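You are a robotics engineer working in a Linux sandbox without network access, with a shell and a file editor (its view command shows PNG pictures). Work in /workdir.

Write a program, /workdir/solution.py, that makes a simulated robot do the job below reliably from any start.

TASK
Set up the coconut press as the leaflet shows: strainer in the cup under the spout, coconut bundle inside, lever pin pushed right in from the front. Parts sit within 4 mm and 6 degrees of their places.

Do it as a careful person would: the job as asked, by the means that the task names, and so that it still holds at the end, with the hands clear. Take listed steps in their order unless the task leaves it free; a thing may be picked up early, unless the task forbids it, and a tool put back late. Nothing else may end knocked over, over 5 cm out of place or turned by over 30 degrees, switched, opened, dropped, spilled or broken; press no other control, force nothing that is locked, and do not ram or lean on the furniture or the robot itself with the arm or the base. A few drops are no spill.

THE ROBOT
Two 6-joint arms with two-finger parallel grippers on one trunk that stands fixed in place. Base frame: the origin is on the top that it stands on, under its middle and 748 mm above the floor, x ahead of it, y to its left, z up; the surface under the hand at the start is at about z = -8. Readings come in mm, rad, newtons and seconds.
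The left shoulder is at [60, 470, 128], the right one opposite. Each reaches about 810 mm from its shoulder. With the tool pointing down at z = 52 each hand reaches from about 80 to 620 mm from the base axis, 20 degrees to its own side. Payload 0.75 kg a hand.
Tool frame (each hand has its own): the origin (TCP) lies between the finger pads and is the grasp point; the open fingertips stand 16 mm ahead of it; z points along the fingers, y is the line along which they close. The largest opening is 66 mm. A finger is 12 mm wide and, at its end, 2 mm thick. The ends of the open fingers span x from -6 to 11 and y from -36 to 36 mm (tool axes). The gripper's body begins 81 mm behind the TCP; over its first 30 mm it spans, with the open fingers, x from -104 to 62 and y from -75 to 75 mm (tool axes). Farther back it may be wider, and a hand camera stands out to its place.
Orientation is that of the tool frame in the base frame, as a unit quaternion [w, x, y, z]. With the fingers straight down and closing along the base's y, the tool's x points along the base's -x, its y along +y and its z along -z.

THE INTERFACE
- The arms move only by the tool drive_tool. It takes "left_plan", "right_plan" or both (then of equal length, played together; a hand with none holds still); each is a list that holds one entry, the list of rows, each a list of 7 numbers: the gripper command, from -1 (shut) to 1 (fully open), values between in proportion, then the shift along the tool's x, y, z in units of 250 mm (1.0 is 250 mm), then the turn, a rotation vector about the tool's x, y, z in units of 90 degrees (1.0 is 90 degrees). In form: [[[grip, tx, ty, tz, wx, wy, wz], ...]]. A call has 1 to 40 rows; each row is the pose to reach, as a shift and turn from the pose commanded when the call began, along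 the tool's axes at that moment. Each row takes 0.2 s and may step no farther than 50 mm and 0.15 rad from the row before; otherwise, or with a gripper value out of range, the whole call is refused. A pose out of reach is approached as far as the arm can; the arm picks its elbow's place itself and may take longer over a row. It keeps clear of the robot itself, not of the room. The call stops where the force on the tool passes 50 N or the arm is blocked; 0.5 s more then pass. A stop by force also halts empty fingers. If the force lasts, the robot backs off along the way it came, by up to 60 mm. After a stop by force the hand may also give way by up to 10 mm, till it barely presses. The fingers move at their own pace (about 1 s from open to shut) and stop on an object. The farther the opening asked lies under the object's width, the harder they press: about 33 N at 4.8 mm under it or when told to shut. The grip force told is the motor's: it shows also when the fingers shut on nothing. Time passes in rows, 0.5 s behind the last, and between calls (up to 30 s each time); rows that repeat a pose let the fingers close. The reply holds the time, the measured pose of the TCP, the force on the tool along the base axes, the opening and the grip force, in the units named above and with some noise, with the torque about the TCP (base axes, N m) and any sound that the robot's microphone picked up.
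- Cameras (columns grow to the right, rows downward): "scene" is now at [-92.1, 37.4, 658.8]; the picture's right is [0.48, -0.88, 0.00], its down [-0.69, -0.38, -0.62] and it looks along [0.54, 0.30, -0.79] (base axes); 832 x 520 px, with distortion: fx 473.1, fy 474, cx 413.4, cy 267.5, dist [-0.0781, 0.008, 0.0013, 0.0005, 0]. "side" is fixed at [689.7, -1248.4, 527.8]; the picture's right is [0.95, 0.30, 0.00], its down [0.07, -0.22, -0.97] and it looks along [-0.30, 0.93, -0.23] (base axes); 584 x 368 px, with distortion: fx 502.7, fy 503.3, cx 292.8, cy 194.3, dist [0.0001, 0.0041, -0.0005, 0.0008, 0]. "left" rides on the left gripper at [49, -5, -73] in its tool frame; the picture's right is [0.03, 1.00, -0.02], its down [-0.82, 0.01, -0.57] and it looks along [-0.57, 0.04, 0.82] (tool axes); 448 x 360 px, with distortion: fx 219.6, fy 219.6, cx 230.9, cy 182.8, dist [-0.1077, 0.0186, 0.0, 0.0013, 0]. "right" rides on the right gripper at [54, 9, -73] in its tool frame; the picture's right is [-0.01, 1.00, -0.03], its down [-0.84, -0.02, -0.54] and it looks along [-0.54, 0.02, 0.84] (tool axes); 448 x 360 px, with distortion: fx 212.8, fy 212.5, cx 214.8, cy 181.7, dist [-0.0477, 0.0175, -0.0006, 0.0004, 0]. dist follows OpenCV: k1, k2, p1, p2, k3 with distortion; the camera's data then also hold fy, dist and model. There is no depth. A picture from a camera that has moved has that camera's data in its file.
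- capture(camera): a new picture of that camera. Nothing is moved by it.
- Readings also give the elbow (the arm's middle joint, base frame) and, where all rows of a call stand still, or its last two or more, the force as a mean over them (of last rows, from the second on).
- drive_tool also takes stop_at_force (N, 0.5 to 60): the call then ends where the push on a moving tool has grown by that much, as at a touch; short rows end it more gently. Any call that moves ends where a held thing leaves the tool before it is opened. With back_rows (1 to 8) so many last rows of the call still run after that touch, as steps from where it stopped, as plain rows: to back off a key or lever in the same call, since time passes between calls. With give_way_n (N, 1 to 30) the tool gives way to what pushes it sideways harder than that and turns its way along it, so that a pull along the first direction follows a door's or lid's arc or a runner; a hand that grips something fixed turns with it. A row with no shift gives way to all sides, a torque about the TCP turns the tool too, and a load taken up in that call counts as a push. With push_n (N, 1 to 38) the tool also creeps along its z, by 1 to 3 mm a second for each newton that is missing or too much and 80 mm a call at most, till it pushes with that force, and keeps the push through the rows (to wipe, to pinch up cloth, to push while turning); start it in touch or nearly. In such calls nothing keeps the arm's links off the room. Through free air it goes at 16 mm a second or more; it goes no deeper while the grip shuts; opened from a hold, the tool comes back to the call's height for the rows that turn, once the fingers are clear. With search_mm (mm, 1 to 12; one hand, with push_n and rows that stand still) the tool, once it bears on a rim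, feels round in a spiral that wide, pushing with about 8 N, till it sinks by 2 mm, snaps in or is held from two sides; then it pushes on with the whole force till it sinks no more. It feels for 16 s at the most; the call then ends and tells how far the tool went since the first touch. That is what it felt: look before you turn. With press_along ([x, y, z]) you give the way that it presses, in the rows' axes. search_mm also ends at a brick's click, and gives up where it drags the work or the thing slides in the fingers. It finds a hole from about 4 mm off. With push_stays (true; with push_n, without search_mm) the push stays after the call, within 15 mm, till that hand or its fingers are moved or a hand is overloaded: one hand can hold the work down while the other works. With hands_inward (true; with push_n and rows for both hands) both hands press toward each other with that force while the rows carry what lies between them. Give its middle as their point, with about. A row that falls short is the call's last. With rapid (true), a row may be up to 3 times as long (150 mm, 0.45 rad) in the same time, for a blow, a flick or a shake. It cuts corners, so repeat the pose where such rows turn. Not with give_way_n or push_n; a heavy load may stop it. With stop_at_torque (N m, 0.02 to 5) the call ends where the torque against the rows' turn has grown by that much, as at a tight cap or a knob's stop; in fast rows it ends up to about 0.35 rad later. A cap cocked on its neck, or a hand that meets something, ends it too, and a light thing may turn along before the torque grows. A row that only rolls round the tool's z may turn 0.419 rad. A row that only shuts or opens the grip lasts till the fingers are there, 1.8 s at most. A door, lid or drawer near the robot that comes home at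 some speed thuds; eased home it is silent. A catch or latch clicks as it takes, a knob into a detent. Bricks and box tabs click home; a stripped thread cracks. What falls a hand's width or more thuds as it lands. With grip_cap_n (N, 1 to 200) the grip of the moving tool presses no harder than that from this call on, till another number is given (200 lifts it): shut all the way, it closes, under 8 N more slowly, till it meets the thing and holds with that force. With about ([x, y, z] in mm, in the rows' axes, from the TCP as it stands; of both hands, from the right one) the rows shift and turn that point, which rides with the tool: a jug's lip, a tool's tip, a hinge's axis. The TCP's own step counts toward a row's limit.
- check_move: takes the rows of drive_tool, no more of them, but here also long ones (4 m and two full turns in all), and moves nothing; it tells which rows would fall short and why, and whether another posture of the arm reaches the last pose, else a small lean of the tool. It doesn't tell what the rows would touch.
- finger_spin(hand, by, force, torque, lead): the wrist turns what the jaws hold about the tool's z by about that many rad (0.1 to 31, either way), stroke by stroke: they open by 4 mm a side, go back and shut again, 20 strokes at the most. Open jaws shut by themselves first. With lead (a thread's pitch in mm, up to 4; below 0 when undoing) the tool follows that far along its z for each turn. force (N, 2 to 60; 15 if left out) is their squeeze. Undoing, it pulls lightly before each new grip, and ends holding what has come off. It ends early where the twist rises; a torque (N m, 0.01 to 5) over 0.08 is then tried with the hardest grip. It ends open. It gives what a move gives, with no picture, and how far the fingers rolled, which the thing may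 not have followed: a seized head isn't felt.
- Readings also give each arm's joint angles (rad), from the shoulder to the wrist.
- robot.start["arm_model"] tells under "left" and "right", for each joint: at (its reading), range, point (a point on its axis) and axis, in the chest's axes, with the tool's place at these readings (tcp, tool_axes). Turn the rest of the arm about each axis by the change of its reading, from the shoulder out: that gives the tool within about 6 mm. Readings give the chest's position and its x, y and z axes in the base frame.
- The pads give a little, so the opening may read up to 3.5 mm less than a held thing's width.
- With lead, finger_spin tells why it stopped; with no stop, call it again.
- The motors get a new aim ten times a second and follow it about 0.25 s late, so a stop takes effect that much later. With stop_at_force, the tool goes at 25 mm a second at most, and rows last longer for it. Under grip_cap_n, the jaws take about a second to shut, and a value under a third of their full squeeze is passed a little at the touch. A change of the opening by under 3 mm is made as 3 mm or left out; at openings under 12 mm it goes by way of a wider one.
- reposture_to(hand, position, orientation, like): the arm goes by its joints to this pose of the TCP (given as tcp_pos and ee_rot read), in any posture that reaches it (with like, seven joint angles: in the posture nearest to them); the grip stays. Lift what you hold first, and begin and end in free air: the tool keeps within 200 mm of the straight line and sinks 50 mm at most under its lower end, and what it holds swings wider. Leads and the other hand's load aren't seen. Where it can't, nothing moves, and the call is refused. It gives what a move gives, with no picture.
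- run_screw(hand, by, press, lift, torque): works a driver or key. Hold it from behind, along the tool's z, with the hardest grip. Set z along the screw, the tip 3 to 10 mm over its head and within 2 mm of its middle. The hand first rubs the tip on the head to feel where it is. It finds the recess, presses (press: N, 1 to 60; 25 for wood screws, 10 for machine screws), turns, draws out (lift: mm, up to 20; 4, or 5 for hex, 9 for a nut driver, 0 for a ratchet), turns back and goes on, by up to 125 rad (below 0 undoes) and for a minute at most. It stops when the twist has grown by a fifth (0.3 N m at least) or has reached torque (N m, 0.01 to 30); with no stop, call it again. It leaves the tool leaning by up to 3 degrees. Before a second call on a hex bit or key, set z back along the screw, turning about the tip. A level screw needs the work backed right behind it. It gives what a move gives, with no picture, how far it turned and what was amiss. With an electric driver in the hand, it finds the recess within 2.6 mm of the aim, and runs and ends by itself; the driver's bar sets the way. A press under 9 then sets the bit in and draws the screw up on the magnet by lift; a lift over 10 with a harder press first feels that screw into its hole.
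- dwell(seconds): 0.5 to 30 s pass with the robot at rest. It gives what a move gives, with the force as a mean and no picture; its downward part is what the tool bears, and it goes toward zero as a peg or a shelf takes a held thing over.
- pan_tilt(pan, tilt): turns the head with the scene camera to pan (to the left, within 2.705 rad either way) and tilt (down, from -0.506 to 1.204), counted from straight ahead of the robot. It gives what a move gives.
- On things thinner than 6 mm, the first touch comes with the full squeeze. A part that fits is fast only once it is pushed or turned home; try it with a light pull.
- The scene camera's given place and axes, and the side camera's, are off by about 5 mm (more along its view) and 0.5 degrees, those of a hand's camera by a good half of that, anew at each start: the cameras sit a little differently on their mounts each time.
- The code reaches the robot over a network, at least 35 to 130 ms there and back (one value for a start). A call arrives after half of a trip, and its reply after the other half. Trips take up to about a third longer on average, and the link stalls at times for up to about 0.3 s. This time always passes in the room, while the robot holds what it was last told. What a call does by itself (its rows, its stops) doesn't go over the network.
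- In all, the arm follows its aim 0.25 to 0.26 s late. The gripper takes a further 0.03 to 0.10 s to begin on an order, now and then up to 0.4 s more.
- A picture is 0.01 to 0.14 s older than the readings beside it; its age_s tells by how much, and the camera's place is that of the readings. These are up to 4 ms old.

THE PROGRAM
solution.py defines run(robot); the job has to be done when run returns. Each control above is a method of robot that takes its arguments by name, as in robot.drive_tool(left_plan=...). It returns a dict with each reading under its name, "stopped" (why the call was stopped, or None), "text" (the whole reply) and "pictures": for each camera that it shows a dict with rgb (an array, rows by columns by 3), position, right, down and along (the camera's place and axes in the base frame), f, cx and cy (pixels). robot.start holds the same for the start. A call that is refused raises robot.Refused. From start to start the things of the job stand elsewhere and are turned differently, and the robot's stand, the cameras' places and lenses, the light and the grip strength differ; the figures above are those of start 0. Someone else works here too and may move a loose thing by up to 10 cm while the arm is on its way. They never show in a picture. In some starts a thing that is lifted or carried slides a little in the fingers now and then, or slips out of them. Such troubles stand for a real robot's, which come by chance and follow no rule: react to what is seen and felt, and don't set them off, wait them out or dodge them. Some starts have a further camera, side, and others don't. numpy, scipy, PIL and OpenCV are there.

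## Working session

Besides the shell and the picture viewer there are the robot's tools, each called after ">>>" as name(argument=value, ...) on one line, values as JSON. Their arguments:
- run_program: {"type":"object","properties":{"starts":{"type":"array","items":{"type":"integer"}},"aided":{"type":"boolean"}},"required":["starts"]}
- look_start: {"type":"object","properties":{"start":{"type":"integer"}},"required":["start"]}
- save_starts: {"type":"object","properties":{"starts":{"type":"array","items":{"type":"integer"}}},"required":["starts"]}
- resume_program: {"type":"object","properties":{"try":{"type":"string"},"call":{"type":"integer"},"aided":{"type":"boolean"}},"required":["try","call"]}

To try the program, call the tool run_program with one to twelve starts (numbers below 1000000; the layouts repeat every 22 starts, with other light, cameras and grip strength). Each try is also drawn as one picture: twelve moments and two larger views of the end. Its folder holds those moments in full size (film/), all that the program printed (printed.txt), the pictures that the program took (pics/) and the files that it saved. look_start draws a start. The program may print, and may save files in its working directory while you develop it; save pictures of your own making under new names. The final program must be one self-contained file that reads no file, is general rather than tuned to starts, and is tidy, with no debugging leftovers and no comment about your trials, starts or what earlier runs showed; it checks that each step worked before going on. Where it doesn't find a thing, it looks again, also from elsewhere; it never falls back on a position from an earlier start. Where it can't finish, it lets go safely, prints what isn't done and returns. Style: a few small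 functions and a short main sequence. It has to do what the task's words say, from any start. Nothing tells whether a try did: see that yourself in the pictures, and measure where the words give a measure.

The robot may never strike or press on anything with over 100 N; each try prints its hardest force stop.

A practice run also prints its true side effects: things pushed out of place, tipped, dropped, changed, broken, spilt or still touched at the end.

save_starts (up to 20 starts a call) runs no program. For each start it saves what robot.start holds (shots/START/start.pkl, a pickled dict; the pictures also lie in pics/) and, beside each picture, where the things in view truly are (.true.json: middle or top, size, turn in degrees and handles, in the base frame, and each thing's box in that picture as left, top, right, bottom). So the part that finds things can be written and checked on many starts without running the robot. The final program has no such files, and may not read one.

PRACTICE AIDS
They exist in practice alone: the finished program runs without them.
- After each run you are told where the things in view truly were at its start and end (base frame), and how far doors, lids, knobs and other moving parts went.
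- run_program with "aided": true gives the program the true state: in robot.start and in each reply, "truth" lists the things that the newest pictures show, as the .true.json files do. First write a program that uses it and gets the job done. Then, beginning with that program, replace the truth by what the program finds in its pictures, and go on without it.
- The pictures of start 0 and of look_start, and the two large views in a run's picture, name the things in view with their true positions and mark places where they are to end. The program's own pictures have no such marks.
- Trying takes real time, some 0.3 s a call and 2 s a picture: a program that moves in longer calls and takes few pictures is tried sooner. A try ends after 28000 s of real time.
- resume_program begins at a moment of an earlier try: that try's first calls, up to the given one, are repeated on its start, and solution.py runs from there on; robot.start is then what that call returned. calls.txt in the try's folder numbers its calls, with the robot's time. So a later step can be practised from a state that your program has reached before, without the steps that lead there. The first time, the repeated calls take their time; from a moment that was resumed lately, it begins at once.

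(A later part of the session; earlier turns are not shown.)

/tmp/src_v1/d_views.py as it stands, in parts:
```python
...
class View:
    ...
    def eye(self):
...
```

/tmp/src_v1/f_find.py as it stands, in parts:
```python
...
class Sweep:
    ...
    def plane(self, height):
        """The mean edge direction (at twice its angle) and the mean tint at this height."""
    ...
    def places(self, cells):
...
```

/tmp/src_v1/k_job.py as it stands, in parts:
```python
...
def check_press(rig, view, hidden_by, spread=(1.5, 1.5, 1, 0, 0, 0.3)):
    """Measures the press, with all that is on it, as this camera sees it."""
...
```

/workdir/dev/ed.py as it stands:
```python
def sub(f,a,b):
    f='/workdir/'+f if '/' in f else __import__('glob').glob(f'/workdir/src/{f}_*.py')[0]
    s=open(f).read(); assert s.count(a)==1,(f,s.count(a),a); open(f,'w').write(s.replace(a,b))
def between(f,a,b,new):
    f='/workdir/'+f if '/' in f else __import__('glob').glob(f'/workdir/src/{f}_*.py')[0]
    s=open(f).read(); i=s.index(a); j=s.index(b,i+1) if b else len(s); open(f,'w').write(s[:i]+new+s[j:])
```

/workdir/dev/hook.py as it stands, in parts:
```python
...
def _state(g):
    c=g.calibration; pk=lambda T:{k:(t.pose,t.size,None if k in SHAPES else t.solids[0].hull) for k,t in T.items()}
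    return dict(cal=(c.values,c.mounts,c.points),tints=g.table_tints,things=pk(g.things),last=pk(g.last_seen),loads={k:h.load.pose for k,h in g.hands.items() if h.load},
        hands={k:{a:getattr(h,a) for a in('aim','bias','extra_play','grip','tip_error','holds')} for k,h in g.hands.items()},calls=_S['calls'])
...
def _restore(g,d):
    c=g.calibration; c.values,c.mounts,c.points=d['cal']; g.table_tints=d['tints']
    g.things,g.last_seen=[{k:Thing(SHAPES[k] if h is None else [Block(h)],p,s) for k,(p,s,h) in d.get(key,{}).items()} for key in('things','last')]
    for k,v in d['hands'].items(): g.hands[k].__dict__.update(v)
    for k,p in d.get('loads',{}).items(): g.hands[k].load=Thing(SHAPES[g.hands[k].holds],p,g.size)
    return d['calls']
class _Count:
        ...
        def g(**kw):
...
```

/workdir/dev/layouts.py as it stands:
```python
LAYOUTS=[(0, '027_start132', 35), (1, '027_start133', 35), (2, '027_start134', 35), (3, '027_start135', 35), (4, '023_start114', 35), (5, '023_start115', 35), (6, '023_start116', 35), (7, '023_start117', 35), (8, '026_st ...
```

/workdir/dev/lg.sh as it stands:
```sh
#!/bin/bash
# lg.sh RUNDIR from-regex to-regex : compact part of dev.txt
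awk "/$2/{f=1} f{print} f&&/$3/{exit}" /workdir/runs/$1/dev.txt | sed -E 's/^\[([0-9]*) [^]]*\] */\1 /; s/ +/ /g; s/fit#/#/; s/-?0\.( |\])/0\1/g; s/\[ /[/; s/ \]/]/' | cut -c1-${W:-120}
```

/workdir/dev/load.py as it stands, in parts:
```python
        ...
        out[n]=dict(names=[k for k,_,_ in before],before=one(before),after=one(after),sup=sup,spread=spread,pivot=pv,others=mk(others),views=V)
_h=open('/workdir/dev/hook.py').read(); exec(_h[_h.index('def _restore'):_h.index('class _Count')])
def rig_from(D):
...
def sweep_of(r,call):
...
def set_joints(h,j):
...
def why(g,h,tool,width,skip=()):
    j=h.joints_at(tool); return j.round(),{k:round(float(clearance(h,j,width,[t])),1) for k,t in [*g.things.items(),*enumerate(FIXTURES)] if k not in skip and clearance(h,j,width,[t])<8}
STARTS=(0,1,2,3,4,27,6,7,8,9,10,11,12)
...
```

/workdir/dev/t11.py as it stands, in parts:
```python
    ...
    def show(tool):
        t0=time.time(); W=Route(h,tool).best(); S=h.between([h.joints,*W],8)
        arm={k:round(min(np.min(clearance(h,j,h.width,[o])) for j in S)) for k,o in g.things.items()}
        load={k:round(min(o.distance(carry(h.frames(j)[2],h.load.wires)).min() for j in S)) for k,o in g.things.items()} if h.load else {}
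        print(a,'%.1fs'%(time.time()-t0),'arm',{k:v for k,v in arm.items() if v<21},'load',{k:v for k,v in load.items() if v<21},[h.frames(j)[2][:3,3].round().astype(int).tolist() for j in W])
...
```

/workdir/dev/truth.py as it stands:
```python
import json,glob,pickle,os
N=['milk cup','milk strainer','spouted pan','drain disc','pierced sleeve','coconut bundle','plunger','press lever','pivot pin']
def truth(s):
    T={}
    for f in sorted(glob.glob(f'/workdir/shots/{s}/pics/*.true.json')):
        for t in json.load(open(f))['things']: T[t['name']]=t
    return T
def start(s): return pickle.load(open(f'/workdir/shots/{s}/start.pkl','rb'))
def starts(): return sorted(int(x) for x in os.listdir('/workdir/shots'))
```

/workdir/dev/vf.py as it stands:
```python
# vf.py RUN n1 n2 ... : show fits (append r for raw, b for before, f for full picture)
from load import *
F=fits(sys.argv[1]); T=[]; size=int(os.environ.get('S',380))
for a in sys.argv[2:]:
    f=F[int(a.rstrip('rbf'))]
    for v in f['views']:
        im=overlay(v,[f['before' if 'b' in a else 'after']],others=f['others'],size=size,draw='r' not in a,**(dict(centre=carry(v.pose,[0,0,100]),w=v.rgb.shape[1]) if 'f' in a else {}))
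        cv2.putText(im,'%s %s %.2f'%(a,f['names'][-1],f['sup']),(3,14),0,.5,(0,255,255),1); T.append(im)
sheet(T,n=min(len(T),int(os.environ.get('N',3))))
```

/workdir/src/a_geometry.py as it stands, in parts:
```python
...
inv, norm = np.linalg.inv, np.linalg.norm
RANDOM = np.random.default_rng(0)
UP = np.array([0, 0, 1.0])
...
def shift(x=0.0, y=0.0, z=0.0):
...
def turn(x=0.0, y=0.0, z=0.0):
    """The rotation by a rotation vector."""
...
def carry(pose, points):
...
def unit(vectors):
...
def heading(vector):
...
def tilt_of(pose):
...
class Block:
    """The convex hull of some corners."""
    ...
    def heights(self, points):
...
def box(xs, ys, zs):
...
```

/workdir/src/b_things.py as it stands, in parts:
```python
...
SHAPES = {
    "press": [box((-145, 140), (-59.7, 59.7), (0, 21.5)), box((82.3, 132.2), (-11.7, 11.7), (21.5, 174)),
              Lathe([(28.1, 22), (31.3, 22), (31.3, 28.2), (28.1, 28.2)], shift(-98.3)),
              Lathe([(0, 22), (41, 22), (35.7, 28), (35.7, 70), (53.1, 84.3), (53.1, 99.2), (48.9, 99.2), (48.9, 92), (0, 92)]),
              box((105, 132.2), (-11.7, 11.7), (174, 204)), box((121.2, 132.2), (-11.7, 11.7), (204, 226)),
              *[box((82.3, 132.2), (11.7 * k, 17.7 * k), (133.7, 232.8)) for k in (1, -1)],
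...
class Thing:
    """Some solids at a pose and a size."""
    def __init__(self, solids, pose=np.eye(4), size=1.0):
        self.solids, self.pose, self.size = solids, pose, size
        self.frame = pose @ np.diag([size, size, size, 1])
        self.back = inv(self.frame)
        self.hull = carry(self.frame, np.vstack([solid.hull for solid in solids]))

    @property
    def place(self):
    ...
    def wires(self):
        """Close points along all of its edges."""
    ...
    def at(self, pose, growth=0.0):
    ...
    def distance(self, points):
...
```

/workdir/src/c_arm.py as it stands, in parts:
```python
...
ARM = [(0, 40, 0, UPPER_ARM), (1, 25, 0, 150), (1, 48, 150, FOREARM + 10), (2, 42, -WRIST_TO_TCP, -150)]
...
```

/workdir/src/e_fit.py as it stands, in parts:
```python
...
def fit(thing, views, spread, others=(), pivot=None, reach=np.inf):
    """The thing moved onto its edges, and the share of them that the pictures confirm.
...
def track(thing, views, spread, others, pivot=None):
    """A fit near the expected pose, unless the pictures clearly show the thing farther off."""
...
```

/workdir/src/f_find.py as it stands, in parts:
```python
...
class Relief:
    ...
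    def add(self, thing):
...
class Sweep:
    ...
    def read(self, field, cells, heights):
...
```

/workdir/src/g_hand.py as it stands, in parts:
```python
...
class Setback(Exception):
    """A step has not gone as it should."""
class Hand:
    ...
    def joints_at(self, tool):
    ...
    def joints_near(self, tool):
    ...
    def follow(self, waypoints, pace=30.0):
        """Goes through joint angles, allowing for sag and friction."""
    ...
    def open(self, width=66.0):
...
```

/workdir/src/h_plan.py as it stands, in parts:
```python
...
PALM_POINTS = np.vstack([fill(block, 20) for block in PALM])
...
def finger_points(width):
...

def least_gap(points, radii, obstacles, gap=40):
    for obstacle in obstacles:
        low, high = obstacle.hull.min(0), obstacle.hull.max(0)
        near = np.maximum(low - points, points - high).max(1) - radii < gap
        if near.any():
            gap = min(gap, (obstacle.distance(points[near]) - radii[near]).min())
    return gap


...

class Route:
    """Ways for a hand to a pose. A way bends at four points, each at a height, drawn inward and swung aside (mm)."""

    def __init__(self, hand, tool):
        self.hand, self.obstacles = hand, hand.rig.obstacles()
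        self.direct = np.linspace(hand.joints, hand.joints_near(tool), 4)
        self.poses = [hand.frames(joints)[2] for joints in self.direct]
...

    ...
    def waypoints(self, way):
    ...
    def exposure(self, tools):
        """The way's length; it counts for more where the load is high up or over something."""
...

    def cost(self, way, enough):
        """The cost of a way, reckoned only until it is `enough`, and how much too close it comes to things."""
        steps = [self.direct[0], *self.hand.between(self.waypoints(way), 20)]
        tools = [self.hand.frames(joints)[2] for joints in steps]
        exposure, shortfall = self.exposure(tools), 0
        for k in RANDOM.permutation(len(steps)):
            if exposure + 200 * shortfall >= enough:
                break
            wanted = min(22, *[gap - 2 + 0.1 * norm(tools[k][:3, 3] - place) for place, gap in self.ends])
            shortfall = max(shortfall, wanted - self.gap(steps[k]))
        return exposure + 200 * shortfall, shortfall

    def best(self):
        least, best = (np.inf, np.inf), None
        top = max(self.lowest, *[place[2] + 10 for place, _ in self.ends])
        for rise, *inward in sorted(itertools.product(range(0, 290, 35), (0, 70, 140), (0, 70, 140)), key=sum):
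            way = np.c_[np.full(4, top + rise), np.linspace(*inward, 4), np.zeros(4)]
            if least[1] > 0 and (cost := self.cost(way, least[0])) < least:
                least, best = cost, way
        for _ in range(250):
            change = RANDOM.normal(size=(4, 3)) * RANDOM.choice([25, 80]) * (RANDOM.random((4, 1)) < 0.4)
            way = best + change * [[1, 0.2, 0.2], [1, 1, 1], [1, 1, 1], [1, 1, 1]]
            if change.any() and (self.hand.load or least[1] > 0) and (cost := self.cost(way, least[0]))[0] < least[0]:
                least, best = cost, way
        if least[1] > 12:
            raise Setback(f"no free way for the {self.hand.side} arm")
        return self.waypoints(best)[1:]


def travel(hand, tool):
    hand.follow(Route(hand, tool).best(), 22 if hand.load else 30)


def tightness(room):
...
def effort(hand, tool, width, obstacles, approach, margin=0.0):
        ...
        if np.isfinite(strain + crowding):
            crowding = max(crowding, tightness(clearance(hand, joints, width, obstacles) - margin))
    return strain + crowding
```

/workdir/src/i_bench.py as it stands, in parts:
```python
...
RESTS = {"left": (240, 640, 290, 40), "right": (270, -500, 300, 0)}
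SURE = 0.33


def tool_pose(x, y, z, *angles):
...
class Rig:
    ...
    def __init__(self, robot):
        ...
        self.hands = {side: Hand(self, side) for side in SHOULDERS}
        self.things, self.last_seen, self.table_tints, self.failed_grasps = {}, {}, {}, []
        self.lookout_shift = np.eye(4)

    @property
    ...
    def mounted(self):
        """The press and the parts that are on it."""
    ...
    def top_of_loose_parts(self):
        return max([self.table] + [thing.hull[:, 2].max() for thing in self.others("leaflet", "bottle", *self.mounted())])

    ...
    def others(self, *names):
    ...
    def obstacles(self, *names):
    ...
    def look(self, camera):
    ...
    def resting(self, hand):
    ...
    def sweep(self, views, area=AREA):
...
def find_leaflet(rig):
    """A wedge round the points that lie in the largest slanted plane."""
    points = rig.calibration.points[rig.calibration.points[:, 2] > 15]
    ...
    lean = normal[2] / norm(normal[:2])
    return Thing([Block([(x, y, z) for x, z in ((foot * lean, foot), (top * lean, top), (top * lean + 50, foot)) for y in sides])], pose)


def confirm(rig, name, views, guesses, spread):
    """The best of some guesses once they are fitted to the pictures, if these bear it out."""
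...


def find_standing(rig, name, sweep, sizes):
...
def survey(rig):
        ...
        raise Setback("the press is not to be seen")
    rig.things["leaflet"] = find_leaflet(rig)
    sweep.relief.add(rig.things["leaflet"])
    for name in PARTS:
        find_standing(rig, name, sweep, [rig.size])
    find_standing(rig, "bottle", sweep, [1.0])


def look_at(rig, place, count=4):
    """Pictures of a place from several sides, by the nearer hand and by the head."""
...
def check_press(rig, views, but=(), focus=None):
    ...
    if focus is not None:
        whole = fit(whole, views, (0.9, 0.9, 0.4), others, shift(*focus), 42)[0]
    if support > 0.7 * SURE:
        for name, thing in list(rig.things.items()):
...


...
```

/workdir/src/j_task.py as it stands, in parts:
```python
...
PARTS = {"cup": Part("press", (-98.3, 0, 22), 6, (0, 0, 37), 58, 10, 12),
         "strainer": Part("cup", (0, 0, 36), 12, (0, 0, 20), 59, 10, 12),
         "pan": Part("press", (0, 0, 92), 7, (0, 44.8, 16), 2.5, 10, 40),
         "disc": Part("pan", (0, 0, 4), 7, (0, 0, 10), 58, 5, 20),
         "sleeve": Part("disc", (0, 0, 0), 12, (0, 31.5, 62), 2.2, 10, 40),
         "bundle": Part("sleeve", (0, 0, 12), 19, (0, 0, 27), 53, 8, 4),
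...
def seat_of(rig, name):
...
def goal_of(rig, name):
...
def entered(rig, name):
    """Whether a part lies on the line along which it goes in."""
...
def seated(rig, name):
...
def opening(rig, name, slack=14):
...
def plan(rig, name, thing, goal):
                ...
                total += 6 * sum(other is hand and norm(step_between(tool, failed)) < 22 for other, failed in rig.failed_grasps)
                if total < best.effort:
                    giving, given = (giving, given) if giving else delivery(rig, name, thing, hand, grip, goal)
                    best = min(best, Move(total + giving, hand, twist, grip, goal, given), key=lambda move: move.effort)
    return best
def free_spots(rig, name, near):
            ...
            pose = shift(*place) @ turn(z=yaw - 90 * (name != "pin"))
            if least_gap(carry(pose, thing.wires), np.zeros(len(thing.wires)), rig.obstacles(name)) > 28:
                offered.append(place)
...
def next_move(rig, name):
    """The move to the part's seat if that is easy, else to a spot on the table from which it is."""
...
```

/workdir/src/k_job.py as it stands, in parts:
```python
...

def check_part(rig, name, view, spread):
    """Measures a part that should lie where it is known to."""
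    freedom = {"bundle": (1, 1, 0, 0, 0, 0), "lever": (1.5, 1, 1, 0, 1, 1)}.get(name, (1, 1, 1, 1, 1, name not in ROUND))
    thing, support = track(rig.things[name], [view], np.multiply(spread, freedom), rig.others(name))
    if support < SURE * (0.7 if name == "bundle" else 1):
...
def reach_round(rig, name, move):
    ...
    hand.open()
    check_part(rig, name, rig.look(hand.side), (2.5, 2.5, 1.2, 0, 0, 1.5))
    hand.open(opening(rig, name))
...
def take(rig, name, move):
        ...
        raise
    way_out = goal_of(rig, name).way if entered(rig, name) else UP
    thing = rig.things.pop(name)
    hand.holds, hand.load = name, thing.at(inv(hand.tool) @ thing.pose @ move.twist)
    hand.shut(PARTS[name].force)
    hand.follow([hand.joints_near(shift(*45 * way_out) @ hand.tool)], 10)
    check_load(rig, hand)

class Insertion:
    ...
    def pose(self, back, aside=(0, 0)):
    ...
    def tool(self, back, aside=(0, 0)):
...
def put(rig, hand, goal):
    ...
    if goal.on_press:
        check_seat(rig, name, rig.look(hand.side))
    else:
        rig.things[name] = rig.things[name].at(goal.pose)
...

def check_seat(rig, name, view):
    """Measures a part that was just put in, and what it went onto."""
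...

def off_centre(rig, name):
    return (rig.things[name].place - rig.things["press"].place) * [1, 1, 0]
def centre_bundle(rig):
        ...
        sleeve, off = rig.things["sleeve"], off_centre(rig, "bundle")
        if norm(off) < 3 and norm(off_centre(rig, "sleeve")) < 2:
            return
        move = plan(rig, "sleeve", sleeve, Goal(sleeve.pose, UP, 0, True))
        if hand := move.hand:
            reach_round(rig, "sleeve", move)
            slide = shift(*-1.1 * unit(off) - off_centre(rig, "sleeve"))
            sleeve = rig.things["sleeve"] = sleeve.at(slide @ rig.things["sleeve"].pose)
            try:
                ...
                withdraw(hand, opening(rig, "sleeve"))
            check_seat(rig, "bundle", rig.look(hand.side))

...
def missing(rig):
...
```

View /tmp/a.png

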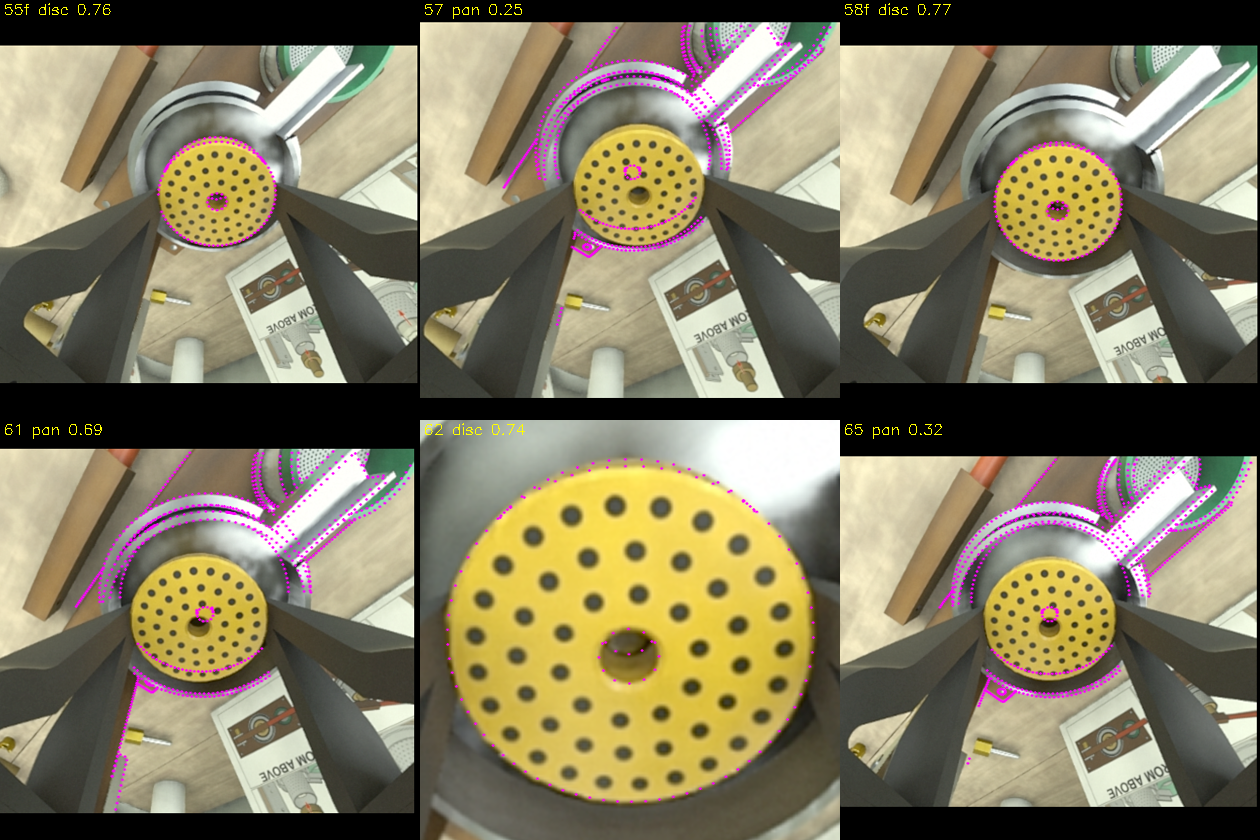

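```bash
cd /workdir; for d in runs/02[367]_* runs/031_*; do grep -q "lever off" $d/dev.txt || continue; echo -n "$(basename $d) "; awk '/lever off/{o=$0} /TAKE lever/{t=$10} /TRUE/{printf "tilt %s %s ",t,o; for(i=1;i<=NF;i++) if($i~/^(leve|pin)/) printf "%s%s ",$i,$(i+1)}' $d/dev.txt | sed -E 's/\[[0-9]+ [0-9]+s\] lever off//; s/ +/ /g'; echo; done; cd dev; S=420 python vf.py 031_start138 113f 122f 123f 128f 131f 135f
```

```text
023_start114 tilt 0 [-1.1 -1.3 -1.9 0. -0.5 0.3] leve(-1.3,-1.7,-0.3y1) pin(-0.9,1.3,-0.3y0) 
023_start115 tilt 12 [ 0. 0.7 -1.4 -0.1 -0.3 -0.4] leve(-0.2,-0.0,-0.4y-0) pin(-0.8,-0.2,-0.4y1) 
023_start116 tilt 0 [-1.5 -0.3 -1.1 0.1 0.9 0.2] leve(-0.8,-0.5,-1.3y1) pin(-0.3,0.3,-0.3y-1) 
023_start117 tilt 12 [-0.6 -0.1 -0.3 0.6 0.7 -0.1] leve(0.4,0.6,-0.5y0) pin(-0.5,0.8,-0.5y0) 
023_start119 tilt 0 [-1.7 -0.4 -0.6 0.1 -0.1 0.4] leve(-0.3,0.6,-0.3y1) pin(0.8,0.7,-0.3y6) 
023_start120 tilt 0 [-0.9 0.1 -1.1 -0. -0.2 -0.2] leve(-0.4,-1.4,0.2y1) pin(-0.0,0.9,0.2y-0) 
023_start121 tilt 0 [ 0.4 0.3 -1.5 0. 0.6 0.2] leve(-1.0,-0.2,-0.3y0) pin(-0.7,-0.3,-0.3y0) 
023_start122 tilt 0 [ 0.6 -0.1 0.6 -0.1 0.4 -0.1] leve(-0.8,0.5,-0.4y-0) pin(-0.0,0.3,-0.4y-0) 
026_start123 tilt 12 [-0.1 1.8 -2.1 -0. -0.4 -0.6] leve(-0.7,0.5,-0.7y-0) pin(-0.1,0.6,0.3y-0) 
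026_start124 tilt 0 [ 0.5 0.7 -0.1 0. -0. 0.1] leve(-1.3,0.8,-0.4y-0) pin(-1.2,-0.8,-0.4y1) 
026_start125 tilt 0 [ 0.3 1.1 1.2 0. 1.2 -0.1] leve(-0.0,1.7,-0.5y-0) pin(-0.6,1.1,-0.5y-0) 
026_start126 tilt 0 [ 0.1 1.6 -0.1 0. -0.9 -0.3] leve(-0.4,0.0,-0.7y-0) pin(-0.8,-0.1,-0.7y1) 
026_start127 tilt 12 [ 0.4 2.4 0.2 0. 0.1 -0.3] leve(-0.6,1.5,-1.0y-1) pin(-0.3,-0.8,-0.0y1) 
026_start128 tilt 0 [ 0. 1.1 0.5 0. 0. -0. ] leve(0.5,0.0,-0.4y-0) pin(0.1,0.4,-0.4y-0) 
026_start140 tilt 4 [-0.2 1.4 -0.9 0. -0.7 -0.4] leve(-1.1,0.3,-0.5y-0) pin(-1.4,0.6,-0.5y1) 
027_start129 tilt 0 [ 0. 2.1 -0. 0. 0. -0.4] leve(-0.2,1.2,0.0y-1) pin(-0.7,-0.4,0.0y3) 
027_start132 tilt 0 [-0. 2.5 -0.4 -0. -0. -0.8] leve(0.5,1.8,-0.3y-1) pin(-0.5,-1.4,-0.3y0) 
027_start135 tilt 12 [-0. 2.7 -0.5 -0. 0. -0.4] leve(-0.8,-0.2,-0.4y0) pin(-0.6,0.1,-0.4y102) 
031_start136 tilt 0 [-0. 0.7 -0.2 0. -0. -0.3] leve(-1.1,-0.8,-0.3y0) pin(-0.7,0.4,-0.3y1) 
031_start137 tilt 12 [-0. 1.4 0.2 0. 0. -0.6] leve(-0.7,-0.2,-0.4y-0) pin(-1.3,-0.4,-0.4y1) 
031_start138 tilt 12 [ 0. -3.1 -0.3 -0. 0. -0.3] leve(-0.6,-5.8,-0.3y2 pin(-0.5,-0.9,-0.3y-0) 
031_start139 tilt 12 [-0. -1.5 -0.2 0. -0. 0.2] leve(-0.1,0.4,-0.5y-0) pin(-1.0,-1.5,-0.5y-0) 
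031_start141 tilt 0 [ 0. 0. 0.1 0. -0. -0.2] leve(-0.9,-0.6,-0.3y-0) pin(-1.1,0.7,-0.3y1) 
031_start142 tilt 0 [-0. 1.5 -0.4 -0. -0. -0.3] leve(-0.2,-0.5,-0.8y1) pin(-0.8,-0.2,0.2y2) 
031_start143 tilt 0 [-0. 0.5 -0.1 -0. 0. -0.3] leve(-0.8,-0.4,-0.3y0) pin(-0.4,0.3,-0.3y0) 
```

View /tmp/a.png

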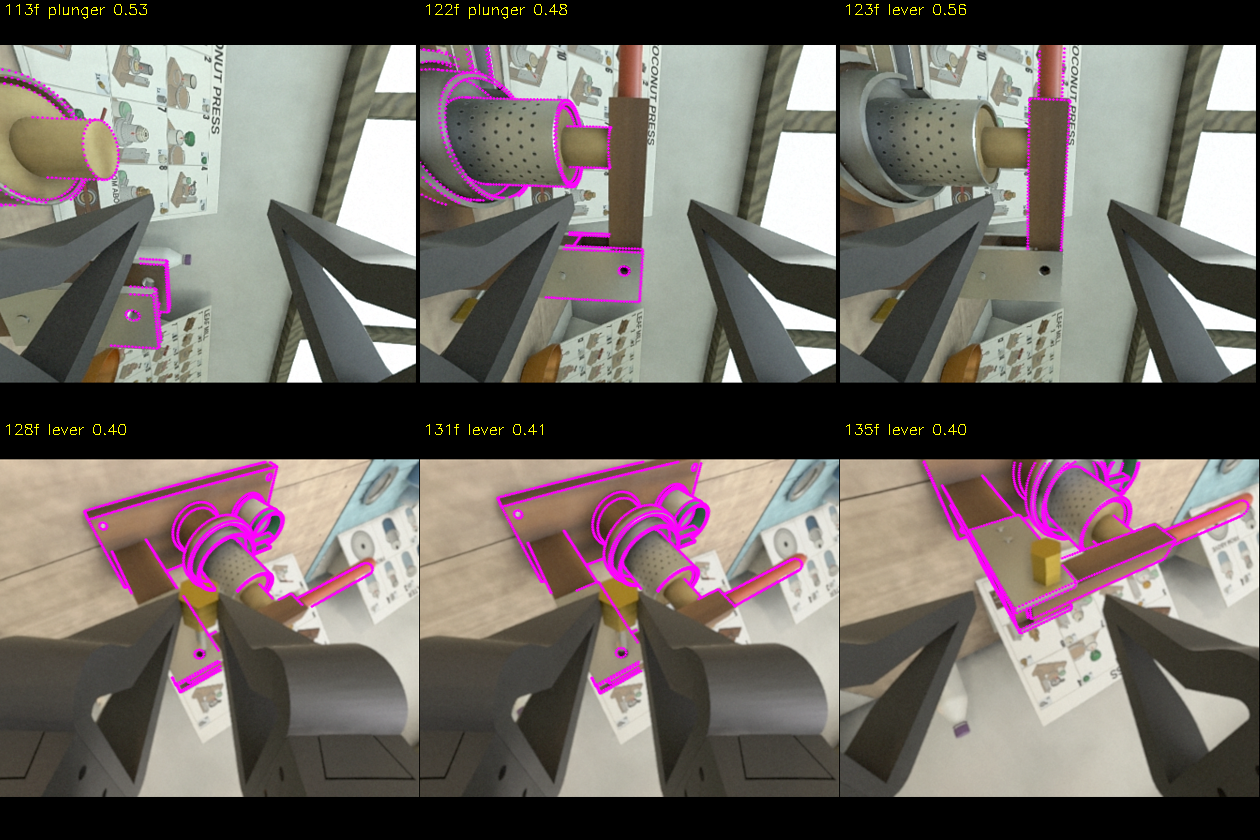

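```bash
cd /workdir/dev; cp -r ../src /tmp/src_v7a; cat > tmpe.py <<'E'
from ed import *
between('h','def least_gap(','class Route:','''def gaps(points, radii, obstacles):
    """The least gap between some balls and each obstacle."""
    least, radii = np.full(len(obstacles), 40.0), np.broadcast_to(radii, len(points))
    for k, obstacle in enumerate(obstacles):
        near = np.maximum(obstacle.bounds[0] - points, points - obstacle.bounds[1]).max(1) - radii < 40
        if near.any():
            least[k] = min(40, (obstacle.distance(points[near]) - radii[near]).min())
    return least


def clearance(hand, joints, width, obstacles, load=None):
    """The gaps of the arm to the table and to each obstacle, and those of what it carries."""
    frames = hand.frames(joints)
    groups = [(carry(frames[2], finger_points(width)), 0), (carry(frames[2], PALM_POINTS), 5)]
    groups += [(carry(frames[k], np.linspace(low, high, 8)[:, None] * UP), radius + 5) for k, radius, low, high in ARM[1:]]
    points = np.vstack([group for group, _ in groups])
    radii = np.concatenate([np.full(len(group), radius) for group, radius in groups])
    carried = gaps(carry(frames[2], load.wires[::2]), 0, obstacles) if load else []
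    return np.r_[(points[:, 2] - radii)[radii > 0].min() - hand.rig.table, gaps(points, radii, obstacles), carried]


''')
sub('b','''        self.hull = carry(self.frame, np.vstack([solid.hull for solid in solids]))
''','''        self.hull = carry(self.frame, np.vstack([solid.hull for solid in solids]))
        self.bounds = self.hull.min(0), self.hull.max(0)
''')
sub('h','hand, hand.rig.obstacles()\n','hand, hand.rig.obstacles() + hand.rig.clutter\n')
between('h','    def cost(self','def travel(','''    def cost(self, way, enough):
        """The cost of a way, reckoned only until it is `enough`; how much closer to things it comes than is wanted, and than is safe."""
        steps = [self.direct[0], *self.hand.between(self.waypoints(way), 20)]
        tools = [self.hand.frames(joints)[2] for joints in steps]
        cost, close, unsafe = self.exposure(tools), 0, 0
        for k in RANDOM.permutation(len(steps)):
            if cost >= enough:
                break
            wanted = np.min([gap - 2 + 0.1 * norm(tools[k][:3, 3] - place) for place, gap in self.ends], 0).clip(max=22)
            gap = self.gap(steps[k])
            cost += 20 * ((wanted - gap).clip(0) ** 2).sum()
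            close, unsafe = max(close, *wanted - gap), max(unsafe, *(wanted - 7).clip(max=7) - gap)
        return cost, close, unsafe

    def best(self):
        least, best = (np.inf, np.inf, np.inf), None
        top = max(self.lowest, *[place[2] + 10 for place, _ in self.ends])
        for rise, *inward in sorted(itertools.product(range(0, 290, 35), (0, 70, 140), (0, 70, 140)), key=sum):
            way = np.c_[np.full(4, top + rise), np.linspace(*inward, 4), np.zeros(4)]
            if least[1] > 1 and (cost := self.cost(way, least[0]))[0] < least[0]:
                least, best = cost, way
        for _ in range(300):
            change = RANDOM.normal(size=(4, 3)) * RANDOM.choice([10, 30, 80]) * (RANDOM.random((4, 1)) < 0.4)
            way = best + change * [[1, 0.4, 0.4], [1, 1, 1], [1, 1, 1], [1, 1, 1]]
            if change.any() and (self.hand.load or least[1] > 1) and (cost := self.cost(way, least[0]))[0] < least[0]:
                least, best = cost, way
        if least[2] > 0:
            raise Setback(f"no free way for the {self.hand.side} arm")
        return self.waypoints(best)[1:]


''')
sub('h','tightness(clearance(hand, joints, width, obstacles) - margin)','tightness(clearance(hand, joints, width, obstacles).min() - margin)')
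sub('j','if least_gap(carry(pose, thing.wires), np.zeros(len(thing.wires)), rig.obstacles(name)) > 28:','if gaps(carry(pose, thing.wires), 0, rig.obstacles(name) + rig.clutter).min() > 28:')
sub('j','''                if total < best.effort:
''','''                if total < best.effort:
                    total += 5 * (clearance(hand, hand.joints_at(tool), width, rig.clutter).min() < 5)
''')
sub('i','''        self.things, self.last_seen, self.table_tints, self.failed_grasps = {}, {}, {}, []
        self.lookout_shift = np.eye(4)
''','''        self.things, self.last_seen, self.table_tints = {}, {}, {}
        self.clutter, self.failed_grasps, self.lookout_shift = [], [], np.eye(4)
''')
sub('i','self.others("leaflet", "bottle", *self.mounted())','self.others("leaflet", "backdrop", "bottle", *self.mounted())')
sub('i','''    """A wedge round the points that lie in the largest slanted plane."""''','''    """A wedge round the points that lie in the largest slanted plane; the leaflets in line with it and the wall behind."""''')
between('i','    return Thing([Block([(x, y, z) for x, z in ((foot','def confirm(','''    section = (foot * lean, foot), (top * lean, top), (top * lean + 50, foot)
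    own, *beside = [Block([(x, y, z) for x, z in section for y in ys]) for ys in (sides, *NEIGHBOURS - pose[1, 3])]
    return Thing([own], pose), Thing([*beside, box(top * lean + np.array([75, 300]), (-1000, 1000), (foot, 900))], pose @ shift(-20))


def find_clutter(sweep):
    """Prisms over whatever else is not of the table's colour."""
    relief = sweep.relief
    known = ndimage.maximum_filter(relief.heights.reshape(relief.counts), 15).ravel() > 0
    strange = sweep.read(sweep.tints, relief.cells, np.array(10))[:, 3] * ~known
    patches = ndimage.label(strange.reshape(relief.counts) > 0.8)[0].ravel()
    for patch in np.unique(patches[strange > 1.15]):
        cells = relief.places[patches == patch, :2]
        middle, sides, angle = cv2.minAreaRect(np.float32(cells))
        corners = cv2.boxPoints((middle, np.add(sides, 10), angle))
        if len(cells) > 15:
            yield Thing([Block([(x, y, relief.table + z) for x, y in corners for z in (0, min(max(sides) + 15, 70))])])


''')
sub('i','''SURE = 0.33
''','''NEIGHBOURS = np.array([(595, 1100), (-800, -245)])  # the stretches of y where other work is laid out
SURE = 0.33
''')
sub('i','''    rig.things["leaflet"] = find_leaflet(rig)
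''','''    rig.things["leaflet"], backdrop = find_leaflet(rig)
''')
sub('i','''    find_standing(rig, "bottle", sweep, [1.0])
''','''    find_standing(rig, "bottle", sweep, [1.0])
    sweep.relief.add(backdrop)
    rig.things["backdrop"], rig.clutter = backdrop, list(find_clutter(sweep))
''')
sub('i','''        whole = fit(whole, views, (0.9, 0.9, 0.4), others, shift(*focus), 42)[0]
''','''        closer, borne_out = fit(whole, views, (0.9, 0.9, 0.4), others, shift(*focus), 42 * rig.size)
        whole = closer if borne_out > SURE else whole
''')
# k
sub('k','def check_part(rig, name, view, spread):','def check_part(rig, name, views, spread):')
sub('k','track(rig.things[name], [view], np','track(rig.things[name], views, np')
s=open('/workdir/src/k_job.py').read()
s=s.replace('check_part(rig, name, rig.look(hand.side),','check_part(rig, name, [rig.look(hand.side)],')
open('/workdir/src/k_job.py','w').write(s)
sub('k','''    way_out = goal_of(rig, name).way if entered(rig, name) else UP
''','''    ways_out = [goal_of(rig, name).way] if entered(rig, name) else [UP, unit(UP - hand.tool[:3, 2]), -hand.tool[:3, 2]]
''')
sub('k','''    hand.follow([hand.joints_near(shift(*45 * way_out) @ hand.tool)], 10)
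''','''    lifts = [hand.joints_near(shift(*45 * way) @ hand.tool) for way in ways_out]
    hand.follow([max(lifts, key=lambda lift: min(12, *clearance(hand, lift, hand.width, rig.obstacles(), hand.load)))], 10)
''')
sub('k','''        check_seat(rig, name, rig.look(hand.side))
    else:''','''        check_seat(rig, name, [rig.look(hand.side)] if hand.tool[2, 2] < -0.6 else look_at(rig, goal.pose[:3, 3]))
    else:''')
between('k','def check_seat(','def off_centre(','''def check_seat(rig, name, views):
    """Measures a part that was just put in, and what it went onto."""
    if name in ("bundle", "lever"):
        rig.things[name] = rig.things[name].at(seat_of(rig, name))
    hosts = {PARTS[name].host} & {"pan", "sleeve"}
    check_press(rig, views, but=[name, *hosts])
    for host in hosts:
        check_part(rig, host, views, (1, 1, 0.3, 0, 0, 1.5))
    check_part(rig, name, views, {"pin": (2, 1, 1, 15, 1, 1), "lever": (0, 2, 0.3, 0, 0, 1.5)}.get(name, [1.5] * 6))
    if seated(rig, name) and name not in ("bundle", "lever", "pin"):
        thing = rig.things[name]
        rig.things[name] = thing.at(shift(*thing.place[:2], seat_of(rig, name)[2, 3]) @ turn(z=heading(thing.pose[:, 0])))
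        check_part(rig, name, views, (1, 1, 0, 0, 0, 0.5))


''')
sub('k','''        if norm(off) < 3 and norm(off_centre(rig, "sleeve")) < 2:
            return
''','''        if norm(off) < 3 and norm(off_centre(rig, "sleeve")) < 2.4:
            return
        slide = shift(*-1.1 * unit(off) * (norm(off - off_centre(rig, "sleeve")) > 2) - off_centre(rig, "sleeve"))
''')
sub('k','''            slide = shift(*-1.1 * unit(off) - off_centre(rig, "sleeve"))
''','')
sub('k','check_seat(rig, "bundle", rig.look(hand.side))','check_seat(rig, "bundle", [rig.look(hand.side)])')
# dev
sub('dev/hook.py',"None if k in SHAPES else t.solids[0].hull)","None if k in SHAPES else [x.hull for x in t.solids])")
sub('dev/hook.py',"tints=g.table_tints,","tints=g.table_tints,clutter=[t.hull for t in g.clutter],")
sub('dev/hook.py',"if h is None else [Block(h)],p,s)","if h is None else [Block(x) for x in (h if isinstance(h,list) else [h])],p,s)")
sub('dev/hook.py',"g.table_tints=d['tints']\n","g.table_tints=d['tints']; g.clutter=[Thing([Block(h)]) for h in d.get('clutter',[])]\n")
sub('dev/load.py',"round(float(clearance(h,j,width,[t])),1)","round(float(clearance(h,j,width,[t]).min()),1)")
sub('dev/load.py',"and clearance(h,j,width,[t])<8}","and clearance(h,j,width,[t]).min()<8}")
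sub('dev/t11.py',"np.min(clearance(h,j,h.width,[o]))","clearance(h,j,h.width,[o])[1]")
E
python tmpe.py; python t11.py 031_start142,142,disc; cat t4.py t6.py t6.sh | head -60
```

```text
031_start142,142,disc 3.2s arm {'press': 9} load {} [[397, 165, 281], [386, 147, 266], [378, 146, 283], [426, 226, 322], [444, 84, 60]]
031_start142,142,disc 8.1s arm {'press': 4, 'pan': 17} load {'pan': 16} [[457, 146, 86], [447, 150, 127], [391, 157, 179], [361, 177, 175], [336, 168, 144]]
031_start142,142,disc 8.1s arm {'press': 1, 'pan': 17} load {'pan': 16} [[444, 207, 181], [406, 192, 195], [404, 187, 196], [371, 179, 173], [336, 168, 144]]
from load import *
for d in sorted(glob.glob(f'/workdir/runs/{sys.argv[1]}*')):
    fs=sorted(glob.glob(d+'/state_*.pkl'),key=lambda f:int(f.split('_')[-1][:-4])); out=[]; last=None
    for f in fs:
        T=pickle.load(open(f,'rb'))['things']; P=inv(T['press'][0])
        s=' '.join('%s(%.1f,%.1f)'%(k[:2],*(P@T[k][0])[:2,3]) for k in('pan','disc','sleeve','bundle','plunger') if k in T and norm((P@T[k][0])[:2,3])<9)
        if s!=last and 'sl' in s: out.append(s)
        last=s
    print(d[-3:],*out[:3],sep=' | ')
# offline test of the search on saved sweeps: t6.py RUN,CALL ...
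from load import *
import re
for a in sys.argv[1:]:
    r,c=a.split(','); name,last,area,V,g=sweep_of(r,c); L=open(rundir(r)+'/dev.txt').read()
    M=list(re.finditer(r'\[(\d+) \d+s\] truth (.*)',L)); tr=eval(next((m for m in M if int(m.group(1))>=int(c)),M[-1]).group(2))
    last=None if last is None else Thing(SHAPES[name],last,g.size)
    t0=time.time(); sw=g.sweep(V,area); mid=lambda t:(t.hull.min(0)+t.hull.max(0))/2
    G=sw.tumbled(name,g.size,last); t1=time.time()
    F=[Guess(*fit(x.thing,V,(3,3,3,5,5,5),g.others(name)),x.likeness) for x in G]
    print(a[-7:],name,'tilt',tr['tilt'],'%.0f+%.0fs'%(t1-t0,time.time()-t1),*['%s%.2f/%.2f>%.2f'%('[#%d %d,t%d]'%(k,norm(mid(f.thing)-tr['centre']),tilt_of(f.thing.pose)) if norm(mid(f.thing)-tr['centre'])<25 else '(%d,%d,%d)'%tuple(mid(f.thing)),x.support,x.likeness,f.support) for k,(x,f) in enumerate(zip(G,F)) if k<3 or f.support>.3])
(python t6.py 027_start130,72 027_start131,306 027_start130,109 027_start131,342 > /tmp/o1 &  python t6.py 027_start133,77 027_start134,281 027_start133,133 027_start134,317 >/tmp/o2; wait; cat /tmp/o1 /tmp/o2 | cut -c1-420)
```

```bash
cd /workdir/dev; cat > t12.py <<'E'
# t12.py ROUTES(0/1) layout... : dry run of all plans (and routes) from saved surveys
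from load import *
from layouts import LAYOUTS
for l,r,n in LAYOUTS:
    if str(l) not in sys.argv[2:]: continue
    _,_,_,V,g=sweep_of(r,n); look_round=lambda g:V; calibrate=lambda g,v:None; survey(g); out=[]; t0=time.time()
    for h in g.hands.values(): set_joints(h,h.aimed_joints)
    def go(h,tool,tag):
        if sys.argv[1]=='1':
            try:
                R=Route(h,tool); W=R.best(); S=h.between([h.joints,*W],8); G=np.min([R.gap(j) for j in S],0); E=np.minimum(R.ends[0][1],R.ends[1][1])
                if (G<np.minimum(E-3,13)).any(): out.append('%s:gap%s'%(tag,G[G<np.minimum(E-3,13)].round()))
            except Setback as e: out.append(tag+':NOWAY')
        set_joints(h,h.joints_near(tool))
    try:
      for _ in range(20):
        if not missing(g): break
        name=missing(g)[0]; m=next_move(g,name); h=m.hand; t=g.things[name].pose@m.twist@m.grip; d=m.goal.pose@m.spin@m.grip; W=h.side+'_gripper_width'
        if m.effort>8 or not m.goal.on_press: out.append('%s/%s %.0f%s'%(name[:4],h.side[0],m.effort,'' if m.goal.on_press else '>%d,%d'%tuple(m.goal.pose[:2,3])))
        for s,o in g.hands.items():
            if o is not h and not g.resting(o): go(o,tool_pose(*RESTS[s]),'rest')
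        g.reading[W]=66; go(h,t@shift(z=-50),name[:4]+'-to')
        th=g.things.pop(name); h.holds,h.load=name,th.at(inv(m.grip)); g.reading[W]=PARTS[name].width*g.size
        lifts=[h.joints_near(shift(*45*w)@t) for w in (UP,unit(UP-t[:3,2]),-t[:3,2])]
        set_joints(h,max(lifts,key=lambda j:min(12,*clearance(h,j,h.width,g.obstacles(),h.load)))); go(h,shift(*(m.goal.depth+25)*m.goal.way)@d,name[:4]+'-carry')
        h.holds=h.load=None; g.things[name]=th.at(seat_of(g,name) if m.goal.on_press else m.goal.pose); g.reading[W]=66; set_joints(h,h.joints_near(d@shift(z=-40)))
    except Setback as e: out.append('SETBACK %s'%e)
    print(l,'c%d'%len(g.clutter),'%.0fs'%(time.time()-t0),*out,sep=' | ',flush=True)
E
(python t12.py 0 0 2 4 6 8 10 12 14 16 18 20 > /tmp/o1 2>&1 & python t12.py 0 1 3 5 7 9 11 13 15 17 19 21 > /tmp/o2 2>&1; wait; sort -n /tmp/o1 /tmp/o2)
```

```text
                                                                               ~~~~~~^^^
                                                                               ~~~~~~^^^
                               ^^^^^^^^^^^^^^^^^^^^^^^^^
                               ^^^^^^^^^^^^^^^^^^^^^^^^^
           ^^^^^^^^^^^^^^^^^^^^^^
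           ^^^^^^^^^^^^^^^^^^^^^^
    _,_,_,V,g=sweep_of(r,n); look_round=lambda g:V; calibrate=lambda g,v:None; survey(g); out=[]; t0=time.time()
    _,_,_,V,g=sweep_of(r,n); look_round=lambda g:V; calibrate=lambda g,v:None; survey(g); out=[]; t0=time.time()
    except self.rig.robot.Refused as refusal:
    except self.rig.robot.Refused as refusal:
    hand.follow(Route(hand, tool).best(), 22 if hand.load else 30)
    hand.follow(Route(hand, tool).best(), 22 if hand.load else 30)
    reply = self.rig.reading = self.rig.robot.drive_tool(**{self.side + "_plan": [rows]}, **options)
    reply = self.rig.reading = self.rig.robot.drive_tool(**{self.side + "_plan": [rows]}, **options)
    self.drive([*aims[:-1], aims[-1] + way * play(waypoints[-1])], pace)
    self.drive([*aims[:-1], aims[-1] + way * play(waypoints[-1])], pace)
    self.send(poses[first:first + 24])
    self.send(poses[first:first + 24])
    travel(hand, aside @ tool_pose(*lookout))
    travel(hand, aside @ tool_pose(*lookout))
    views = look_round(rig)
    views = look_round(rig)
    ~~~~~~^^^^^^^^^^^^^^^^^^^^^^^^^^^^^^^^^^^
    ~~~~~~^^^^^^^^^^^^^^^^^^^^^^^^^^^^^^^^^^^
    ~~~~~~~~~^^^^^^^^^^^^^^^^^^^^^^^^^
    ~~~~~~~~~^^^^^^^^^^^^^^^^^^^^^^^^^
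    ~~~~~~~~~~^^^^^^^^^^^^^^^^^^^^^^^^^^^^^^^^^^^^^^^^^^^^^^^^^^^^^^^^^^
    ~~~~~~~~~~^^^^^^^^^^^^^^^^^^^^^^^^^^^^^^^^^^^^^^^^^^^^^^^^^^^^^^^^^^
    ~~~~~~~~~~~^^^^^^^^^^^^^^^^^^^^^^^^^^^^^^^^^^^^^^^^^^^^^^^^^^^
    ~~~~~~~~~~~^^^^^^^^^^^^^^^^^^^^^^^^^^^^^^^^^^^^^^^^^^^^^^^^^^^
  File "/workdir/dev/t12.py", line 6, in <module>
  File "/workdir/dev/t12.py", line 6, in <module>
  File "/workdir/src/g_hand.py", line 78, in send
  File "/workdir/src/g_hand.py", line 78, in send
  File "/workdir/src/g_hand.py", line 79, in send
  File "/workdir/src/g_hand.py", line 79, in send
  File "/workdir/src/g_hand.py", line 91, in drive
  File "/workdir/src/g_hand.py", line 91, in drive
  File "/workdir/src/g_hand.py", line 97, in follow
  File "/workdir/src/g_hand.py", line 97, in follow
  File "/workdir/src/h_plan.py", line 109, in travel
  File "/workdir/src/h_plan.py", line 109, in travel
  File "/workdir/src/i_bench.py", line 171, in survey
  File "/workdir/src/i_bench.py", line 171, in survey
  File "/workdir/src/i_bench.py", line 93, in look_round
  File "/workdir/src/i_bench.py", line 93, in look_round
AttributeError: type object 'R' has no attribute 'Refused'
AttributeError: type object 'R' has no attribute 'Refused'
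AttributeError: type object 'R' has no attribute 'drive_tool'
AttributeError: type object 'R' has no attribute 'drive_tool'
During handling of the above exception, another exception occurred:
During handling of the above exception, another exception occurred:
Traceback (most recent call last):
Traceback (most recent call last):
Traceback (most recent call last):
Traceback (most recent call last):
```

```bash
cd /workdir/dev; sed -i 's/look_round=lambda g:V; calibrate=lambda g,v:None;/survey.__globals__.update(look_round=lambda g:V,calibrate=lambda g,v:None);/' t12.py; cat > t12.sh <<'E'
(python t12.py $1 0 2 4 6 8 10 12 14 16 18 20 2>&1 | tail -11 > /tmp/o1 & python t12.py $1 1 3 5 7 9 11 13 15 17 19 21 2>&1 | tail -11 > /tmp/o2; wait; sort -n /tmp/o1 /tmp/o2)
E
bash t12.sh 0
```

```text
0 | c7 | 5s | stra/l 11 | plun/r 6>240,-20
1 | c10 | 6s | bund/r 9>140,0 | leve/l 15>200,0
2 | c9 | 3s | disc/l 8
3 | c9 | 5s | leve/l 21>200,80 | pin/r 10>200,0
4 | c9 | 5s | leve/l 17>220,60
5 | c12 | 4s | slee/r 6>160,-40
6 | c8 | 9s | bund/l 12 | plun/l 33
7 | c9 | 7s | stra/l 12>200,0 | plun/r 7>200,0 | leve/l 16>220,60
8 | c10 | 7s | stra/l 9
9 | c9 | 5s | disc/l 11 | slee/r 6>180,0
10 | c7 | 8s | disc/l 23 | slee/r 6>200,-60
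11 | c8 | 10s | plun/l 36 | pin/r 8
12 | c9 | 4s
13 | c11 | 7s | disc/r 18>180,20 | leve/l 20>240,20
14 | c9 | 6s | stra/l 13>160,-20
15 | c7 | 5s | bund/l 14
16 | c8 | 6s | slee/r 6>280,-20
17 | c9 | 5s | leve/l 15>220,0
18 | c14 | 4s | leve/l 9
19 | c6 | 6s | bund/r 12>260,-80
20 | c8 | 5s | disc/l 8 | bund/l 11 | leve/l 14>180,40
21 | c8 | 5s | stra/l 8 | slee/r 6>220,-40 | pin/r 8>220,0
```

```bash
cd /workdir/dev; python - <<'E'
from ed import *
sub('dev/t12.py',"        for s,o in g.hands.items():\n","""        if m.effort>float(os.environ.get('WHY',99)): out.append(str((g.things[name].place.round(),'pick tilt %.0f'%(180-tilt_of(t)),why(g,h,t,opening(g,name),[name]),why(g,h,t@shift(z=-25),opening(g,name),[name])[1],why(g,h,t@shift(z=-50),66,[name])[1],'put',why(g,h,d,opening(g,name,2),[name]))))
        for s,o in g.hands.items():\n""")
E
WHY=13 python t12.py 0 6 11 10 & WHY=13 python t12.py 0 13 15 3; wait; cd ..; dev/lg.sh 031_start138 '^.292.*TAKE' '^.344.*TAKE'; dev/lg.sh 031_start143 '^.303.*TAKE' 'shut'
```

```text
3 | c9 | 7s | leve/l 21>200,80 | (array([263., 257.,  13.]), 'pick tilt 21', (array([-73.,  15., 113.,  27.,  46.,   6.]), {'press': 1.7, 'pan': 3.6}), {}, {}, 'put', (array([-83.,  46.,  58.,  22.,  74.,   1.]), {})) | pin/r 10>200,0
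6 | c8 | 10s | bund/l 12 | plun/l 33 | (array([454.,  70.,  -2.]), 'pick tilt 24', (array([-36.,  53.,  44., -24.,  88., -79.]), {'leaflet': 2.6, 'pan': 0.8, 'sleeve': -0.4, 'bundle': 4.4}), {'sleeve': 5.2}, {}, 'put', (array([-36.,  24.,  69., -23.,  93., -76.]), {}))
13 | c11 | 7s | disc/r 18>180,20 | (array([496.,  67.,  -7.]), 'pick tilt 35', (array([ 46.,  59.,  42.,  22.,  49., 141.]), {'press': 4.7, 'leaflet': 4.4}), {}, {}, 'put', (array([ 85.,  25., 107., -50.,  29., -99.]), {})) | leve/l 20>240,20 | (array([289., 183.,   6.]), 'pick tilt 24', (array([-69.,  22., 104.,  21.,  35.,  15.]), {}), {}, {}, 'put', (array([-79.,  53.,  47.,  20.,  64.,   7.]), {}))
10 | c7 | 7s | disc/l 22 | (array([431.,  84.,  -7.]), 'pick tilt 12', (array([-43.,  51.,  51.,  -8.,  87., 138.]), {'press': -0.7}), {'press': 4.4}, {}, 'put', (array([-48.,   5., 106.,  -0.,  57.,   1.]), {'pan': 2.8})) | slee/r 6>200,-60
15 | c7 | 5s | bund/l 14 | (array([ 317., -160.,   -6.]), 'pick tilt 35', (array([-72.,  56.,  43.,  20.,  50., -36.]), {}), {}, {}, 'put', (array([-54.,  -7., 114.,  -3.,  39.,   4.]), {'sleeve': 0.7}))
11 | c8 | 10s | plun/l 36 | (array([515., 499.,  -9.]), 'pick tilt 24', (array([   8.,   15.,  113.,  -18.,   32., -144.]), {'leaflet': 4.6, 'backdrop': -3.1}), {'backdrop': -1.5}, {'backdrop': 5.4}, 'put', (array([-41.,  15.,  84., -21.,  93., -60.]), {})) | pin/r 8
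292 TAKE plunger right effort 43.4 [200 -40] tilt 55 [42. 51. 61. 62. 44. -86.]
298 #85 plunger 0.56 [0 -1. 1.8 0 0 0]
308 settle 8 [0.6 0.1 0.8]
309 #86 plunger 0.57 [1.2 -0.5 0.4 0 0 0]
316 creep -0.6 -4,15,22 -3,-1,11 -8,4,-2 3,7,4 3,-2,10 2,-3,9 -4,-9,-23 F [-3. -3. 2.]
317 shut 28.5 25.8
319 #87 plunger 0.54 [0.7 0.6 -1.3 -0.2 0 0.1]
322 #88 plunger 0.57 [-0.3 -0.1 0.2 0.4 -0.1 0.1]
324 settle 2 [0.1 -0.4 0.8]
325 #89 plunger 0.55 [0 0 -0.1 0 0 0]
333 settle 8 [-0.1 0.5 0.4]
336 creep 0.5 -15,-13,-12 -2,11,7 -0,10,5 F [7. 7. -4.]
337 #90 plunger 0.44 [-0.1 0.1 0 -0.1 0.3 0]
341 creep 0.5 -19,7,2 -9,0,8 -4,-2,-6 F [0 1. -5.]
344 #91 plunger 0.39 [-2.3 -1.6 0 0 0 0]
344 TAKE plunger left effort 1.9 seat tilt 0 [-74. 40 64. 0 76. 16.]
303 TAKE plunger left effort 5.2 seat tilt 24 [14. 23. 100 -29. 54. -89.]
306 #83 plunger 0.71 [0.5 -0.7 -0.3 0 0 0]
308 settle 0 [-0.3 -0.4 -1.3]
309 #84 plunger 0.63 [0 0.2 0 0 0 0]
312 creep 0.3 -4,-22,-32 -3,-3,-13 -1,-3,-6 F [1. 1. 4.]
313 shut 28.6 22.3
```

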